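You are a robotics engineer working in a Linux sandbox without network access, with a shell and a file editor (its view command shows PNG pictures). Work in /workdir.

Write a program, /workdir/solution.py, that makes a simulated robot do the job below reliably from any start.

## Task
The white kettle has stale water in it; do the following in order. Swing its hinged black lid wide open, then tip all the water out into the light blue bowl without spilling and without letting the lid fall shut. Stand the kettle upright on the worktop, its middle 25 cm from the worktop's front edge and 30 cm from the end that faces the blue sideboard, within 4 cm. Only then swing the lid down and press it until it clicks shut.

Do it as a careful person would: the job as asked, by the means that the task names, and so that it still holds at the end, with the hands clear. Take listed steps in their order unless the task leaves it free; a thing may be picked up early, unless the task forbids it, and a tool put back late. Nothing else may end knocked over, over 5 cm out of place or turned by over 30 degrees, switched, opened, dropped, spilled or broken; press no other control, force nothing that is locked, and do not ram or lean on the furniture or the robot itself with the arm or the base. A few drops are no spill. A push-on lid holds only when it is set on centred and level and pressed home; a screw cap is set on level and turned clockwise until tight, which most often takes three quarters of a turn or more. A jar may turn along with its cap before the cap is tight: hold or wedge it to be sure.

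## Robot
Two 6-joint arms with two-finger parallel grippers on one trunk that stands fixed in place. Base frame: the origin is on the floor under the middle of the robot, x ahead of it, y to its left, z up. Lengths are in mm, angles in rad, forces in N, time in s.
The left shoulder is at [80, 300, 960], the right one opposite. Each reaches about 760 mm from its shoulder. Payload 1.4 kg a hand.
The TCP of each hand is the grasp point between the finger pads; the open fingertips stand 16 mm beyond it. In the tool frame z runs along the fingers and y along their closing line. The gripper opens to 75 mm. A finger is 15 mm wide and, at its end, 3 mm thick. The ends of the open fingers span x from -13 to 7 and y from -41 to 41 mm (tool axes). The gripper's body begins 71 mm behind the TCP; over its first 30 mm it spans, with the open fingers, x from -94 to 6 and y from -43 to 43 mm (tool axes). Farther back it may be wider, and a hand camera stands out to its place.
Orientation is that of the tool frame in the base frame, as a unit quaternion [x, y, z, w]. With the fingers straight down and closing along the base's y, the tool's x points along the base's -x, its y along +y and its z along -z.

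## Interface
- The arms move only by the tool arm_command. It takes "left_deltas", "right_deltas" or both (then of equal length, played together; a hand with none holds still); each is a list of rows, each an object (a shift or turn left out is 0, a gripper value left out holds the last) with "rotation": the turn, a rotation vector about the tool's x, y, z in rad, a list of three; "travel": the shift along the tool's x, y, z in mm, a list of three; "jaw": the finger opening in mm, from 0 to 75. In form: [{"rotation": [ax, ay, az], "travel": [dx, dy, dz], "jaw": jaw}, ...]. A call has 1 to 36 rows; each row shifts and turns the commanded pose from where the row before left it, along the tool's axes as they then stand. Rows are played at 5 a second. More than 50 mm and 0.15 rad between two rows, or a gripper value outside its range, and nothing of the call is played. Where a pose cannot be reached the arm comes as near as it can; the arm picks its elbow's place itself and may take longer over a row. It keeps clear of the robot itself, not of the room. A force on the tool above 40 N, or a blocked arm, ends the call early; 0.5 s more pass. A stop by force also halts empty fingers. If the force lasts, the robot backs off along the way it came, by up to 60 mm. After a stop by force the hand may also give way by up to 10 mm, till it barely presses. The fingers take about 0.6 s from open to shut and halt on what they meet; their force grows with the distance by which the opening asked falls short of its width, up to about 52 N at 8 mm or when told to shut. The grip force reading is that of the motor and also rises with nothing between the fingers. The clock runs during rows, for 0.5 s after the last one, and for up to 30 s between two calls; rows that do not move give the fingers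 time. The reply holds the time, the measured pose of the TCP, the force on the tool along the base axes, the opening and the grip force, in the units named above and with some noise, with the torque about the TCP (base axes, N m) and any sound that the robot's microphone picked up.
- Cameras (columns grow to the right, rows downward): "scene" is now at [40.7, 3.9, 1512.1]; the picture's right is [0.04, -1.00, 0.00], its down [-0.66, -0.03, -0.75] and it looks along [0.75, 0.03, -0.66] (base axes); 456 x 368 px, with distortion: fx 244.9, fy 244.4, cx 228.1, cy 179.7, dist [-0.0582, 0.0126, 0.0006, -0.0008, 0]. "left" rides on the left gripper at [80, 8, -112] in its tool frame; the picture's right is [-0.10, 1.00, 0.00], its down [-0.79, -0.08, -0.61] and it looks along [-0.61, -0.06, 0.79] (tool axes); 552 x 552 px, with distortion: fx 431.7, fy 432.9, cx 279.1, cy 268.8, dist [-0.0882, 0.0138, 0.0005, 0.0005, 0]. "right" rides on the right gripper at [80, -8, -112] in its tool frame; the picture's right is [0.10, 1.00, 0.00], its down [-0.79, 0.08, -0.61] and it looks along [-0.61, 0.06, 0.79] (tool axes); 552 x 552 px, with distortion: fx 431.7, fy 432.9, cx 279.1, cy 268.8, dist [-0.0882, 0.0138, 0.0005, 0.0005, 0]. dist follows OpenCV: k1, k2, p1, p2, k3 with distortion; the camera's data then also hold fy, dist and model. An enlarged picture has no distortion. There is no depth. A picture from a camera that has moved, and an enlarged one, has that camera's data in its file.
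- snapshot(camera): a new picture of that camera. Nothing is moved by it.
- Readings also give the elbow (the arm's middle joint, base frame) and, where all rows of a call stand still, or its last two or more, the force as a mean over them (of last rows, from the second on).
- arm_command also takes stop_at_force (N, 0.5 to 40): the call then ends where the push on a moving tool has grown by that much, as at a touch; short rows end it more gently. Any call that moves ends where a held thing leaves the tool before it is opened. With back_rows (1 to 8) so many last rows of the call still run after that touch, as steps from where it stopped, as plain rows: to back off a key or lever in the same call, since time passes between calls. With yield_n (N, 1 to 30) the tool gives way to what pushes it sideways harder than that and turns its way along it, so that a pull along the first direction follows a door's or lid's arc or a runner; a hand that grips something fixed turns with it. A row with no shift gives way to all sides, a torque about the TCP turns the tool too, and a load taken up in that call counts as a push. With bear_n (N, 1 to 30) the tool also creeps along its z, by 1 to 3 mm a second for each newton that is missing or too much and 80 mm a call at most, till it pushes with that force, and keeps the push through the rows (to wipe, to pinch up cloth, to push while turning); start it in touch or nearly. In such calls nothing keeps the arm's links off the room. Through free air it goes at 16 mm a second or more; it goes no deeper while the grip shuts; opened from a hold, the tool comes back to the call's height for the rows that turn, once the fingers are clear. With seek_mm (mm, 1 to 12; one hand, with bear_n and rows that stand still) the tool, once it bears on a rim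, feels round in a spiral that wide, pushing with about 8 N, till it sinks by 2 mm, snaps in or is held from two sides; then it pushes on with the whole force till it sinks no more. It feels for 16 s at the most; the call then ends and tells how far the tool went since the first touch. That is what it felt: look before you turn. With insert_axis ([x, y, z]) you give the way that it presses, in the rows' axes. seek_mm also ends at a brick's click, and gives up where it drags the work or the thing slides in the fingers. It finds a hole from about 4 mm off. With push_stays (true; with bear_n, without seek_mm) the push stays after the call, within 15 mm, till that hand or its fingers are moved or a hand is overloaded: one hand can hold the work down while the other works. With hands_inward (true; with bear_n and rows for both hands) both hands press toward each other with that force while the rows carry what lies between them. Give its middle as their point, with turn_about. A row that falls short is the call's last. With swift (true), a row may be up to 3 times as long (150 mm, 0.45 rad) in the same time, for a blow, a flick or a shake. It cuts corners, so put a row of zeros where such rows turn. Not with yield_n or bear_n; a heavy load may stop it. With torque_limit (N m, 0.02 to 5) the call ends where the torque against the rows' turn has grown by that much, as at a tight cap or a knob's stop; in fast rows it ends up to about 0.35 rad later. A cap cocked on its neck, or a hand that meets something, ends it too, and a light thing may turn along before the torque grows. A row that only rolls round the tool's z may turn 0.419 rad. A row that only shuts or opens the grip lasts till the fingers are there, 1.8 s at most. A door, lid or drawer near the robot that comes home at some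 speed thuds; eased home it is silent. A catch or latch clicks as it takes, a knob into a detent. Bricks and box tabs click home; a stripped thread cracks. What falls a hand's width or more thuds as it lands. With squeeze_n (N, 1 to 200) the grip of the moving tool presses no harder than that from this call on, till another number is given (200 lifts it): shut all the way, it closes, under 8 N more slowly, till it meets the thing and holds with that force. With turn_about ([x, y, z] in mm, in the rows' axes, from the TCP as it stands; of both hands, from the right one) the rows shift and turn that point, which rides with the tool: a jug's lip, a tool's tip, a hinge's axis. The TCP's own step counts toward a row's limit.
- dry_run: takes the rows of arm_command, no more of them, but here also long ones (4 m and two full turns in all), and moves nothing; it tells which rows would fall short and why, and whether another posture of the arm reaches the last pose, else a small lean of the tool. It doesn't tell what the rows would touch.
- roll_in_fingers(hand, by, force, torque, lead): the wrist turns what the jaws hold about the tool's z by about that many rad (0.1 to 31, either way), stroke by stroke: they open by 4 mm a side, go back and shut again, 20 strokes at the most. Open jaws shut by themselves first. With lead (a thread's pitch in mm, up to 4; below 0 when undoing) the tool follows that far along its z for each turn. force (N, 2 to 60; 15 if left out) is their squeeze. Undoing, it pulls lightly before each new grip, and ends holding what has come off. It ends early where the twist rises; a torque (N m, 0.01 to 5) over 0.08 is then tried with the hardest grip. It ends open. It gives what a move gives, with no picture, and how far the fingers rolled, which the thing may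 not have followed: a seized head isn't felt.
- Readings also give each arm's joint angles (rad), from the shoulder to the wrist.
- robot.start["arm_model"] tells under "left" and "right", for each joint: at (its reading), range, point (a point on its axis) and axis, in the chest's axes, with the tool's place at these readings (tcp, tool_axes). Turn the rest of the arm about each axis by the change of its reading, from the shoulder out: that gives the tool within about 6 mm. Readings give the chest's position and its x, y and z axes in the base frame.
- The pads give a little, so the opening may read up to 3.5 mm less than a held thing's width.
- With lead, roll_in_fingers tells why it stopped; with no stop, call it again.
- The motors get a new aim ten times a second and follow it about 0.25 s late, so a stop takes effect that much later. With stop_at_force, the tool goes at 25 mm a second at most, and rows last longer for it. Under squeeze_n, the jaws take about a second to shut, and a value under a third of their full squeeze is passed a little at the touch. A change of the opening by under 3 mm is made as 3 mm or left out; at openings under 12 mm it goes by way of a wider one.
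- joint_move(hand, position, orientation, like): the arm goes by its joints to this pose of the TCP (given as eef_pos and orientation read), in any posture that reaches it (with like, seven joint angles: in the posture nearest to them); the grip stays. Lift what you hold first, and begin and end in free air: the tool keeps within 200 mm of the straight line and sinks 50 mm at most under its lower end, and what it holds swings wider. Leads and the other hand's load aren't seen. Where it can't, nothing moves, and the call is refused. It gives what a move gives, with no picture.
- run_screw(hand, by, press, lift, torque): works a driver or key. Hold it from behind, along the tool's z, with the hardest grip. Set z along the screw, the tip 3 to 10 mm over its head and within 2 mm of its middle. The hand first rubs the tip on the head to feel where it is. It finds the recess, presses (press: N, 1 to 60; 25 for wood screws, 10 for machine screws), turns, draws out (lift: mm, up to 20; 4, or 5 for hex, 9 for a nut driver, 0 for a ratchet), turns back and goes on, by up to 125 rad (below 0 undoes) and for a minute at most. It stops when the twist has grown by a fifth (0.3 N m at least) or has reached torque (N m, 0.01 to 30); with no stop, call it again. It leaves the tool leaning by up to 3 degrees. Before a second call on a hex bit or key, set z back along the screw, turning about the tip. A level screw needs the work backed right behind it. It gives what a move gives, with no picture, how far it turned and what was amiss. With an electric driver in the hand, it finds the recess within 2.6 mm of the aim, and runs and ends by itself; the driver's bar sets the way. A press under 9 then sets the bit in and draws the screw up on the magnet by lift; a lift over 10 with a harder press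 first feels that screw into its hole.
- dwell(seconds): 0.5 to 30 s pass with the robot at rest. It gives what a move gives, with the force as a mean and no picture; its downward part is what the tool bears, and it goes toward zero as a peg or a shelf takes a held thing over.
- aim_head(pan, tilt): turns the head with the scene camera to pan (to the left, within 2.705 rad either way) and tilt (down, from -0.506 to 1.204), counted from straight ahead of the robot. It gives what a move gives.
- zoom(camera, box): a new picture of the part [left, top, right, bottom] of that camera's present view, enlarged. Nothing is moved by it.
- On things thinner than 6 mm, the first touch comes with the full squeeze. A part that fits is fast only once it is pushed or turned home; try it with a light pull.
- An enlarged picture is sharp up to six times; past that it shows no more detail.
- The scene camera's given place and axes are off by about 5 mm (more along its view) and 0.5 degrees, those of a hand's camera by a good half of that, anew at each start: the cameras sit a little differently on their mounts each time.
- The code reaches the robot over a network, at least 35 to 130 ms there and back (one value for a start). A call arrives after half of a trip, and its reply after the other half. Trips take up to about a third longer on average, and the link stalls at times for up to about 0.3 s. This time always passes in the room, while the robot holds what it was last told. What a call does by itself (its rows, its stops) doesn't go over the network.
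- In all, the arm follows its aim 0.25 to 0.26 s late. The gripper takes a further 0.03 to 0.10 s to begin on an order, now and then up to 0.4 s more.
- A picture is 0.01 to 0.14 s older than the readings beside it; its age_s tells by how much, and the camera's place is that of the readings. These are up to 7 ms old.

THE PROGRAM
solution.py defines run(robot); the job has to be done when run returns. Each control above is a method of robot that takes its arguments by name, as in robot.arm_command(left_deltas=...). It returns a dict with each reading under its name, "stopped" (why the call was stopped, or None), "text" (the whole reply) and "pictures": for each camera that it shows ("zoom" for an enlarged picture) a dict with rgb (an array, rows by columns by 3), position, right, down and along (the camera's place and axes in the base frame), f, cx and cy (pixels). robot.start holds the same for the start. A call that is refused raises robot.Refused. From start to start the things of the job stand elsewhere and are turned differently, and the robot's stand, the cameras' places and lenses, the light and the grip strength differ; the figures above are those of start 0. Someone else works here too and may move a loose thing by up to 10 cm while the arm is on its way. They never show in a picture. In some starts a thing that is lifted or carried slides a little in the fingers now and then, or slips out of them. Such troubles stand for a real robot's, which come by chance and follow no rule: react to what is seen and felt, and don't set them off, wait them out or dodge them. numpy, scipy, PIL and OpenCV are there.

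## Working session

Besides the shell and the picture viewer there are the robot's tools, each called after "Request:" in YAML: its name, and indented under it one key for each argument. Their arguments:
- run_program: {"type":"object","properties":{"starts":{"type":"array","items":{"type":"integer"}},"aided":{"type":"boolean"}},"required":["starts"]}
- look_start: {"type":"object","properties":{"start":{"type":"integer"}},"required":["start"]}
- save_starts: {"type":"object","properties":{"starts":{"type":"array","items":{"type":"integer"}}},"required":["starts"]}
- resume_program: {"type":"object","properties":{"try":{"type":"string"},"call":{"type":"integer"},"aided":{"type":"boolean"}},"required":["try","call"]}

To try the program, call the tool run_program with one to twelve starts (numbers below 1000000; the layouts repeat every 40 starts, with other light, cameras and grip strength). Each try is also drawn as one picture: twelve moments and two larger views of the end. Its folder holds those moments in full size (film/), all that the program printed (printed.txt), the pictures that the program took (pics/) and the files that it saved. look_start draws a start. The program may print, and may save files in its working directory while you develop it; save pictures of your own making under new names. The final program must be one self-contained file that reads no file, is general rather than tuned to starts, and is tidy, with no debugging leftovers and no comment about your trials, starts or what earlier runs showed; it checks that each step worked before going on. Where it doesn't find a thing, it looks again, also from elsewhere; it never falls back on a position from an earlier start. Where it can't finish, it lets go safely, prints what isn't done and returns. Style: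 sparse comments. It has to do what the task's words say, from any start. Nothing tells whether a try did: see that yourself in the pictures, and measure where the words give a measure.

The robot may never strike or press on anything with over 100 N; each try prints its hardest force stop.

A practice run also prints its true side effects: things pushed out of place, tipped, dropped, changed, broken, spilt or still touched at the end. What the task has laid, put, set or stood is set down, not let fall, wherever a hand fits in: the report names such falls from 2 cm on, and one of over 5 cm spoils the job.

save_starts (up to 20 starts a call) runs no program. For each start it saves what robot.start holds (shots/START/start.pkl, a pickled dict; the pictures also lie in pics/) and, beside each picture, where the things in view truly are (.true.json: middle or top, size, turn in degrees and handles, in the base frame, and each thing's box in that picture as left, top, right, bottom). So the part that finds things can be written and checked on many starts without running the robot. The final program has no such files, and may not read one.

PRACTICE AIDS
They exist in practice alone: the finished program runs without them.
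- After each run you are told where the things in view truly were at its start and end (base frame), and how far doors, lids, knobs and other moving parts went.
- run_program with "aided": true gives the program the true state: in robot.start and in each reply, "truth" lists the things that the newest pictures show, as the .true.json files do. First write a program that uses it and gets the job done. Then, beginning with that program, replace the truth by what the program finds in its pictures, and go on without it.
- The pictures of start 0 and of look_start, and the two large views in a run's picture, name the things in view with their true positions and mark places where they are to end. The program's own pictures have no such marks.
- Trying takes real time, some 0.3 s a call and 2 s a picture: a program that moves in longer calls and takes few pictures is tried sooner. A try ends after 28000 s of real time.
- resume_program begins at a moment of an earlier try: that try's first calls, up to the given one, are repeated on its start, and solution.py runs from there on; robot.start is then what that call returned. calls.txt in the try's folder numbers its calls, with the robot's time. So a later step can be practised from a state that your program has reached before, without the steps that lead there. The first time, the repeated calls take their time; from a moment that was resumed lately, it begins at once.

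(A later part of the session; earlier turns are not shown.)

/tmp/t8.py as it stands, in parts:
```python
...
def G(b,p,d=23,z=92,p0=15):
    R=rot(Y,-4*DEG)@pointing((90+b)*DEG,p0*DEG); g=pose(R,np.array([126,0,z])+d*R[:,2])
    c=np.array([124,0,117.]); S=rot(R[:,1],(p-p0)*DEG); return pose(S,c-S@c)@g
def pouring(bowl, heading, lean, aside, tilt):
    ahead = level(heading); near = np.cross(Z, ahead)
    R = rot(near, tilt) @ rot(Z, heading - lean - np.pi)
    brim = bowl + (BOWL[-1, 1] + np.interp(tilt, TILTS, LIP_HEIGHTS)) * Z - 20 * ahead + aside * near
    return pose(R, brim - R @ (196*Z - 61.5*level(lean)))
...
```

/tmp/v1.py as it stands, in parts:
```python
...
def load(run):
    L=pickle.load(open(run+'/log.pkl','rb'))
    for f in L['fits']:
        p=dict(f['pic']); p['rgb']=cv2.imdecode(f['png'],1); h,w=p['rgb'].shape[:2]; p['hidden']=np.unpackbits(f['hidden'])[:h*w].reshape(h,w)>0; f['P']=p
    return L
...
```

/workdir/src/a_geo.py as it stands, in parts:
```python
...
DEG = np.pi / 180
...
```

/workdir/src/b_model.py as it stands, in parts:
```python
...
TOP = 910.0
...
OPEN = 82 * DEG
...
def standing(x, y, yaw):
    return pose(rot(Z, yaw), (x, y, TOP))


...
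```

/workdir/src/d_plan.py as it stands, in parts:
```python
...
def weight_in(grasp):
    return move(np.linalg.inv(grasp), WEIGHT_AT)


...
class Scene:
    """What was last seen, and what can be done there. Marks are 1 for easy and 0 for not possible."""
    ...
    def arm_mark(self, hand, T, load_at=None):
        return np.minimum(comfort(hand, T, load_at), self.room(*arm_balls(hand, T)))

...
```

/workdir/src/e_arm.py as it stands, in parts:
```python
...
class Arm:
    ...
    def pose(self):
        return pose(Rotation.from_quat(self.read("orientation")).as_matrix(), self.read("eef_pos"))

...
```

```bash
cd /workdir && for s in 0 13; do grep '| z' runs/025_start$s/printed.txt | awk 'NR%5==0' | sed 's/.*\(#[0-9]*\).* \(ld[^ ]*\).*w\([0-9.]*\).*| \(.*\)/\1 \2 w\3 \4/' | head -48 | paste - - ; echo; done; grep -h grip_force runs/025_start0/calls.txt | head -3; python3 - <<'EOF'
import pickle
s=pickle.load(open('/workdir/shots/0/start.pkl','rb')); print([k for k in s]); print(s['text'][:1500])
EOF
```

```text
#71 ld0.55 w21.8 z3 t2 ln88 lid81.9 b26 p8	#76 ld1.10 w21.8 z19 t15 ln67 lid81.8 b26 p-7
#81 ld1.02 w21.8 z18 t15 ln54 lid81.7 b27 p-7	#87 ld1.00 w21.4 z33 t13 ln35 lid81.6 b27 p-6
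#94 ld1.09 w21.4 z100 t4 ln27 lid81.8 b27 p-7	#99 ld1.11 w21.4 z112 t6 ln5 lid81.8 b27 p-8
#104 ld1.13 w21.4 z117 t8 ln-7 lid81.7 b26 p-9	#109 ld1.12 w21.4 z122 t10 ln-10 lid81.7 b26 p-10
#114 ld1.13 w21.4 z119 t12 ln-8 lid81.6 b26 p-11	#119 ld1.18 w21.4 z128 t15 ln-14 lid81.6 b26 p-12
#124 ld1.20 w21.4 z131 t18 ln-16 lid81.6 b26 p-12	#131 ld1.18 w21.4 z126 t25 ln-22 lid81.4 b26 p-21
#136 ld1.16 w21.4 z109 t32 ln-35 lid81.4 b25 p-21	#141 ld1.16 w21.4 z100 t38 ln-36 lid81.3 b25 p-21
#148 ld1.32 w21.4 z76 t43 ln-32 lid81.3 b26 p-21	#153 ld1.60 w21.4 z67 t51 ln-30 lid81.2 b26 p-21
#160 ld1.60 w21.1 z68 t57 ln-29 lid81.1 b26 p-21	#165 ld1.60 w20.5 z72 t59 ln-28 lid81.1 b25 p-21
#170 ld1.60 w20.5 z84 t63 ln-29 lid81.0 b25 p-21	#177 ld1.60 w20.5 z96 t67 ln-31 lid81.0 b25 p-20
#182 ld1.60 w20.5 z97 t70 ln-31 lid81.0 b25 p-20	#187 ld1.60 w20.5 z115 t76 ln-32 lid81.0 b25 p-21
#193 ld1.60 w20.5 z139 t82 ln-34 lid81.0 b24 p-21	#198 ld1.58 w20.5 z176 t90 ln-38 lid81.0 b24 p-21
#204 ld1.29 w20.5 z204 t96 ln-39 lid81.1 b24 p-20	#209 ld1.04 w20.5 z198 t98 ln-37 lid81.1 b24 p-20
#215 ld0.98 w20.5 z203 t101 ln-36 lid81.1 b24 p-20	#221 ld0.96 w20.5 z217 t105 ln-36 lid81.1 b24 p-20
#226 ld0.95 w20.5 z227 t110 ln-36 lid81.1 b24 p-20	#232 ld1.00 w20.5 z192 t99 ln-35 lid81.1 b24 p-20
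#237 ld1.03 w20.5 z161 t89 ln-35 lid81.1 b24 p-20	#242 ld1.03 w20.5 z134 t79 ln-34 lid81.0 b23 p-20
#247 ld1.21 w20.5 z98 t65 ln-32 lid81.0 b23 p-20	#252 ld1.54 w20.5 z82 t55 ln-31 lid81.0 b23 p-20
#257 ld1.60 w20.5 z63 t44 ln-29 lid81.1 b23 p-20	#262 ld1.60 w20.5 z78 t38 ln-32 lid81.2 b23 p-21
#267 ld1.35 w20.5 z109 t29 ln-33 lid81.3 b23 p-21	#273 ld1.21 w20.5 z130 t20 ln-31 lid81.4 b23 p-21
#278 ld1.13 w20.5 z126 t18 ln-30 lid81.5 b23 p-21	#283 ld1.10 w20.5 z123 t15 ln-31 lid81.6 b23 p-21
#288 ld1.08 w20.5 z123 t13 ln-30 lid81.6 b22 p-21	#293 ld1.07 w20.5 z117 t11 ln-29 lid81.6 b22 p-21
#298 ld1.07 w20.5 z116 t9 ln-28 lid81.7 b22 p-21	#303 ld1.04 w20.5 z113 t6 ln-25 lid81.7 b22 p-21
#308 ld1.02 w20.5 z109 t4 ln-18 lid81.8 b22 p-21	#314 ld1.04 w20.5 z67 t3 ln-0 lid81.8 b22 p-21
#319 ld1.06 w20.5 z22 t2 ln26 lid81.8 b22 p-21	#326 ld0.87 w20.5 z8 t1 ln12 lid81.8 b22 p-21

#55 ld0.55 w21.5 z2 t2 ln69 lid81.8 b21 p5	#60 ld1.10 w21.5 z14 t4 ln83 lid81.8 b21 p4
#65 ld1.14 w21.5 z21 t5 ln56 lid81.8 b21 p3	#71 ld1.14 w21.2 z56 t7 ln42 lid81.8 b21 p2
#78 ld1.18 w21.2 z116 t6 ln33 lid81.8 b21 p2	#83 ld1.20 w21.2 z117 t7 ln18 lid81.7 b21 p0
#88 ld1.20 w21.2 z117 t9 ln4 lid81.7 b21 p-0	#93 ld1.19 w21.2 z117 t12 ln-1 lid81.7 b20 p-1
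#98 ld1.16 w21.2 z130 t14 ln-10 lid81.6 b20 p-2	#103 ld1.12 w21.2 z129 t16 ln-12 lid81.6 b20 p-2
#110 ld1.10 w21.2 z113 t20 ln-15 lid81.5 b20 p-3	#115 ld1.15 w21.0 z98 t28 ln-27 lid81.4 b19 p-4
#120 ld1.15 w21.0 z86 t37 ln-27 lid81.3 b18 p-6	#127 ld1.15 w20.8 z94 t43 ln-31 lid81.2 b17 p-11
#132 ld1.12 w20.5 z91 t51 ln-29 lid81.1 b16 p-14	#139 ld1.13 w20.5 z93 t57 ln-30 lid81.1 b16 p-14
#144 ld1.16 w20.5 z109 t60 ln-35 lid81.1 b16 p-14	#149 ld1.17 w20.5 z116 t64 ln-35 lid81.1 b16 p-14
#154 ld1.15 w20.5 z111 t66 ln-35 lid81.1 b16 p-14	#159 ld1.16 w20.5 z118 t70 ln-34 lid81.0 b15 p-14
#166 ld1.14 w20.5 z137 t75 ln-35 lid81.0 b15 p-14	#171 ld1.12 w20.5 z143 t79 ln-34 lid81.0 b15 p-14
#177 ld1.14 w20.5 z153 t83 ln-35 lid81.0 b15 p-13	#182 ld1.17 w20.5 z166 t87 ln-35 lid81.0 b15 p-13
#187 ld1.16 w20.5 z183 t92 ln-36 lid81.0 b15 p-13	#193 ld1.05 w20.2 z207 t97 ln-38 lid81.1 b15 p-13
#199 ld0.94 w20.2 z210 t100 ln-37 lid81.1 b15 p-13	#204 ld0.91 w20.2 z216 t103 ln-36 lid81.1 b15 p-12
#211 ld0.90 w20.2 z215 t102 ln-35 lid81.1 b15 p-12	#216 ld0.94 w20.2 z182 t91 ln-35 lid81.1 b14 p-13
#221 ld0.95 w20.2 z154 t80 ln-34 lid81.0 b14 p-14	#226 ld0.92 w20.2 z135 t70 ln-34 lid81.0 b13 p-14
#231 ld0.90 w20.2 z111 t60 ln-32 lid81.0 b13 p-15	#236 ld0.90 w20.2 z98 t49 ln-31 lid81.1 b13 p-16
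#241 ld0.91 w20.2 z96 t39 ln-28 lid81.1 b13 p-16	#246 ld0.92 w20.2 z109 t29 ln-23 lid81.3 b13 p-17
#252 ld0.94 w20.0 z120 t20 ln-14 lid81.5 b13 p-18	#257 ld1.00 w20.0 z124 t17 ln-14 lid81.5 b13 p-19
#262 ld1.00 w20.0 z123 t15 ln-11 lid81.5 b13 p-19	#267 ld1.00 w20.0 z122 t11 ln-6 lid81.6 b13 p-19
#272 ld0.98 w20.0 z123 t9 ln-0 lid81.6 b13 p-19	#277 ld0.95 w20.0 z116 t7 ln14 lid81.7 b13 p-19
#283 ld0.93 w20.0 z107 t6 ln36 lid81.7 b14 p-19	#288 ld0.95 w20.0 z59 t7 ln40 lid81.7 b13 p-20
#294 ld0.96 w20.0 z16 t7 ln52 lid81.8 b13 p-20	#300 ld0.68 w20.0 z5 t4 ln67 lid81.8 b14 p-19
#305 ld0.19 w20.0 z4 t3 ln59 lid81.8 b14 p-19	#326 ld0.32 w20.5 z1 t1 ln83 lid81.8 b-1 p6

['stopped', 'text', 'clock', 'left_eef_pos', 'left_orientation', 'left_force', 'left_moment', 'left_gripper_width', 'left_grip_force', 'left_joint angles', 'left_elbow', 'right_eef_pos', 'right_orientation', 'right_force', 'right_moment', 'right_gripper_width', 'right_grip_force', 'right_joint angles', 'right_elbow', 'chest position', 'chest axes', 'head pan, tilt', 'pictures', 'arm_model']
clock: 0.0
left_eef_pos: [307.3, 301.1, 885.0]
left_orientation: [0.003, 1.0, 0.004, 0.004]
left_force: [-0.1, 0.4, 0.5]
left_moment: [0.02, -0.04, 0.01]
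left_gripper_width: 74.9
left_grip_force: 0.0
left_joint angles: [0.002, 0.138, 0.0, 2.063, 0.934, 1.58, -0.003]
left_elbow: [116.1, 299.9, 1222.1]
right_eef_pos: [306.4, -299.5, 884.5]
right_orientation: [-0.005, 1.0, -0.002, 0.002]
right_force: [-1.2, 0.4, -0.1]
right_moment: [0.01, -0.01, -0.03]
right_gripper_width: 74.9
right_grip_force: 0.0
right_joint angles: [0.005, 0.14, 0.0, 2.065, 0.934, 1.574, -0.005]
right_elbow: [116.9, -299.9, 1221.1]
chest position: [0.0, 0.1, 960.0]
chest axes: [[1.0, 0.0, 0.0], [0.0, 1.0, 0.0], [0.0, 0.0, 1.0]]
head pan, tilt: [0.045, 0.719]
```

```bash
cd /workdir && cat >> /tmp/t8.py <<'EOF'
print()
LIP_HEIGHTS=np.array([222,112,68,44,32,28])
for B in [(781,-139),(774,-199),(722,-153),(545,-112)]:
  sc=Scene(pose(p=(480,400,TOP)),np.r_[B,TOP],standing(600,100,0),OPEN)
  for p in (15,-10):
    for lean in (30,36,42,48):
        g=G(13,p)
        opts=np.array(list(itertools.product(np.arange(20,150,5)*DEG,np.array([lean])*DEG,(30,))))
        K=np.array([[pouring(sc.bowl,*o,t*DEG) for t in (20,45,65,75,85,95,106)] for o in opts])
        m=sc.arm_mark('right',K@g,weight_in(g)); i=np.argmax(m.min(1)); j=np.argmax(m[:,2:].min(1))
        print(B,p,lean,round(opts[i,0]/DEG),m[i].round(1),round(opts[j,0]/DEG),m[j].round(1))
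EOF
python3 /tmp/t8.py | tail -32
```

```text
(781, -139) 15 30 90 [-0.1  1.3  1.5  1.5  1.4  0.9 -0.2] 105 [-1.1  0.1  0.7  0.9  1.1  1.3  0.5]
(781, -139) 15 36 95 [-0.   1.4  1.6  1.7  1.7  1.1  0. ] 110 [-1.1  0.2  0.8  1.1  1.3  1.4  0.9]
(781, -139) 15 42 95 [0.4 1.7 1.9 1.9 1.5 1.1 0.1] 110 [-1.1  0.8  1.2  1.4  1.5  1.5  1.1]
(781, -139) 15 48 100 [0.4 1.7 1.7 1.1 0.7 0.4 0.3] 120 [-1.1  0.1  0.7  0.9  1.   1.   0.6]
(781, -139) -10 30 100 [0.9 1.4 1.4 1.5 1.5 1.4 0.3] 105 [0.2 0.8 1.  1.1 1.2 1.3 0.5]
(781, -139) -10 36 105 [0.8 1.2 1.4 1.4 1.5 1.6 0.6] 110 [-0.   0.6  0.8  1.   1.1  1.2  0.9]
(781, -139) -10 42 105 [1.1 1.5 1.4 1.3 1.3 1.5 0.8] 110 [0.6 1.1 1.1 1.2 1.3 1.4 1.2]
(781, -139) -10 48 110 [1.  1.3 0.9 0.7 0.6 0.6 0.8] 115 [0.4 0.8 0.7 0.8 0.9 0.8 0.9]
(774, -199) 15 30 90 [ 0.2  1.5  1.7  1.8  1.8  1.1 -0. ] 105 [-1.1  0.1  0.9  1.1  1.4  1.5  0.7]
(774, -199) 15 36 95 [0.2 1.6 1.9 1.9 2.  1.4 0.3] 110 [-1.1  0.2  1.   1.2  1.4  1.6  1.2]
(774, -199) 15 42 95 [0.6 1.9 2.1 1.8 1.3 1.  0.4] 110 [-1.1  0.8  1.3  1.5  1.7  1.3  1. ]
(774, -199) 15 48 105 [0.1 1.6 1.9 1.2 0.7 0.3 0.1] 120 [-1.1  0.1  0.8  1.   1.1  0.8  0.3]
(774, -199) -10 30 100 [0.8 1.3 1.5 1.5 1.6 1.6 0.5] 105 [0.  0.7 1.  1.1 1.3 1.4 0.6]
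(774, -199) -10 36 105 [0.7 1.2 1.3 1.4 1.6 1.7 0.9] 105 [0.7 1.2 1.3 1.4 1.6 1.7 0.9]
(774, -199) -10 42 105 [1.2 1.5 1.3 1.2 1.2 1.2 1.1] 105 [1.2 1.5 1.3 1.2 1.2 1.2 1.1]
(774, -199) -10 48 115 [0.4 0.7 0.7 0.7 0.7 0.6 0.6] 115 [0.4 0.7 0.7 0.7 0.7 0.6 0.6]
(722, -153) 15 30 105 [0.4 1.7 2.1 2.3 2.4 1.6 0.5] 120 [-1.1  0.2  1.1  1.5  1.8  2.   1.2]
(722, -153) 15 36 105 [0.9 2.1 2.4 2.4 1.9 1.5 0.6] 120 [-1.1  0.9  1.6  1.8  2.   1.7  1.3]
(722, -153) 15 42 115 [0.4 1.8 2.1 1.7 1.2 0.7 0.4] 130 [-1.1  0.3  1.1  1.3  1.6  1.   0.5]
(722, -153) 15 48 120 [ 0.4  1.8  1.8  1.   0.4 -0.1 -0.5] 140 [-1.1 -1.1  0.1  0.5  0.7  0.6 -0.1]
(722, -153) -10 30 110 [1.3 1.7 1.9 2.  2.1 1.8 0.7] 115 [0.6 1.2 1.4 1.6 1.8 1.9 0.9]
(722, -153) -10 36 115 [1.2 1.6 1.8 1.7 1.6 1.7 1.2] 115 [1.2 1.6 1.8 1.7 1.6 1.7 1.2]
(722, -153) -10 42 120 [1.1 1.4 1.2 0.9 0.7 0.7 0.8] 125 [0.4 0.8 0.9 1.  0.9 0.7 0.7]
(722, -153) -10 48 130 [ 0.3  0.4  0.3  0.3  0.3 -0.  -0.3] 130 [ 0.3  0.4  0.3  0.3  0.3 -0.  -0.3]
(545, -112) 15 30 130 [2.  3.1 3.3 2.6 2.1 1.6 1.2] 130 [2.  3.1 3.3 2.6 2.1 1.6 1.2]
(545, -112) 15 36 110 [3.4 3.6 2.2 1.6 1.1 0.7 0.4] 110 [3.4 3.6 2.2 1.6 1.1 0.7 0.4]
(545, -112) 15 42 110 [ 3.6  2.9  1.2  0.5 -0.  -0.4 -0.7] 110 [ 3.6  2.9  1.2  0.5 -0.  -0.4 -0.7]
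(545, -112) 15 48 110 [ 3.8  2.1  0.1 -0.6 -1.2 -1.6 -1.8] 110 [ 3.8  2.1  0.1 -0.6 -1.2 -1.6 -1.8]
(545, -112) -10 30 125 [3.1 1.5 1.2 1.2 1.3 1.6 1.2] 125 [3.1 1.5 1.2 1.2 1.3 1.6 1.2]
(545, -112) -10 36 110 [2.6 0.7 0.4 0.4 0.6 0.9 0.6] 110 [2.6 0.7 0.4 0.4 0.6 0.9 0.6]
(545, -112) -10 42 95 [ 2.1 -0.2 -0.6 -0.5 -0.3  0.1 -0.2] 95 [ 2.1 -0.2 -0.6 -0.5 -0.3  0.1 -0.2]
(545, -112) -10 48 100 [ 1.6 -1.1 -1.7 -1.7 -1.6 -1.3 -0.6] 100 [ 1.6 -1.1 -1.7 -1.7 -1.6 -1.3 -0.6]
```

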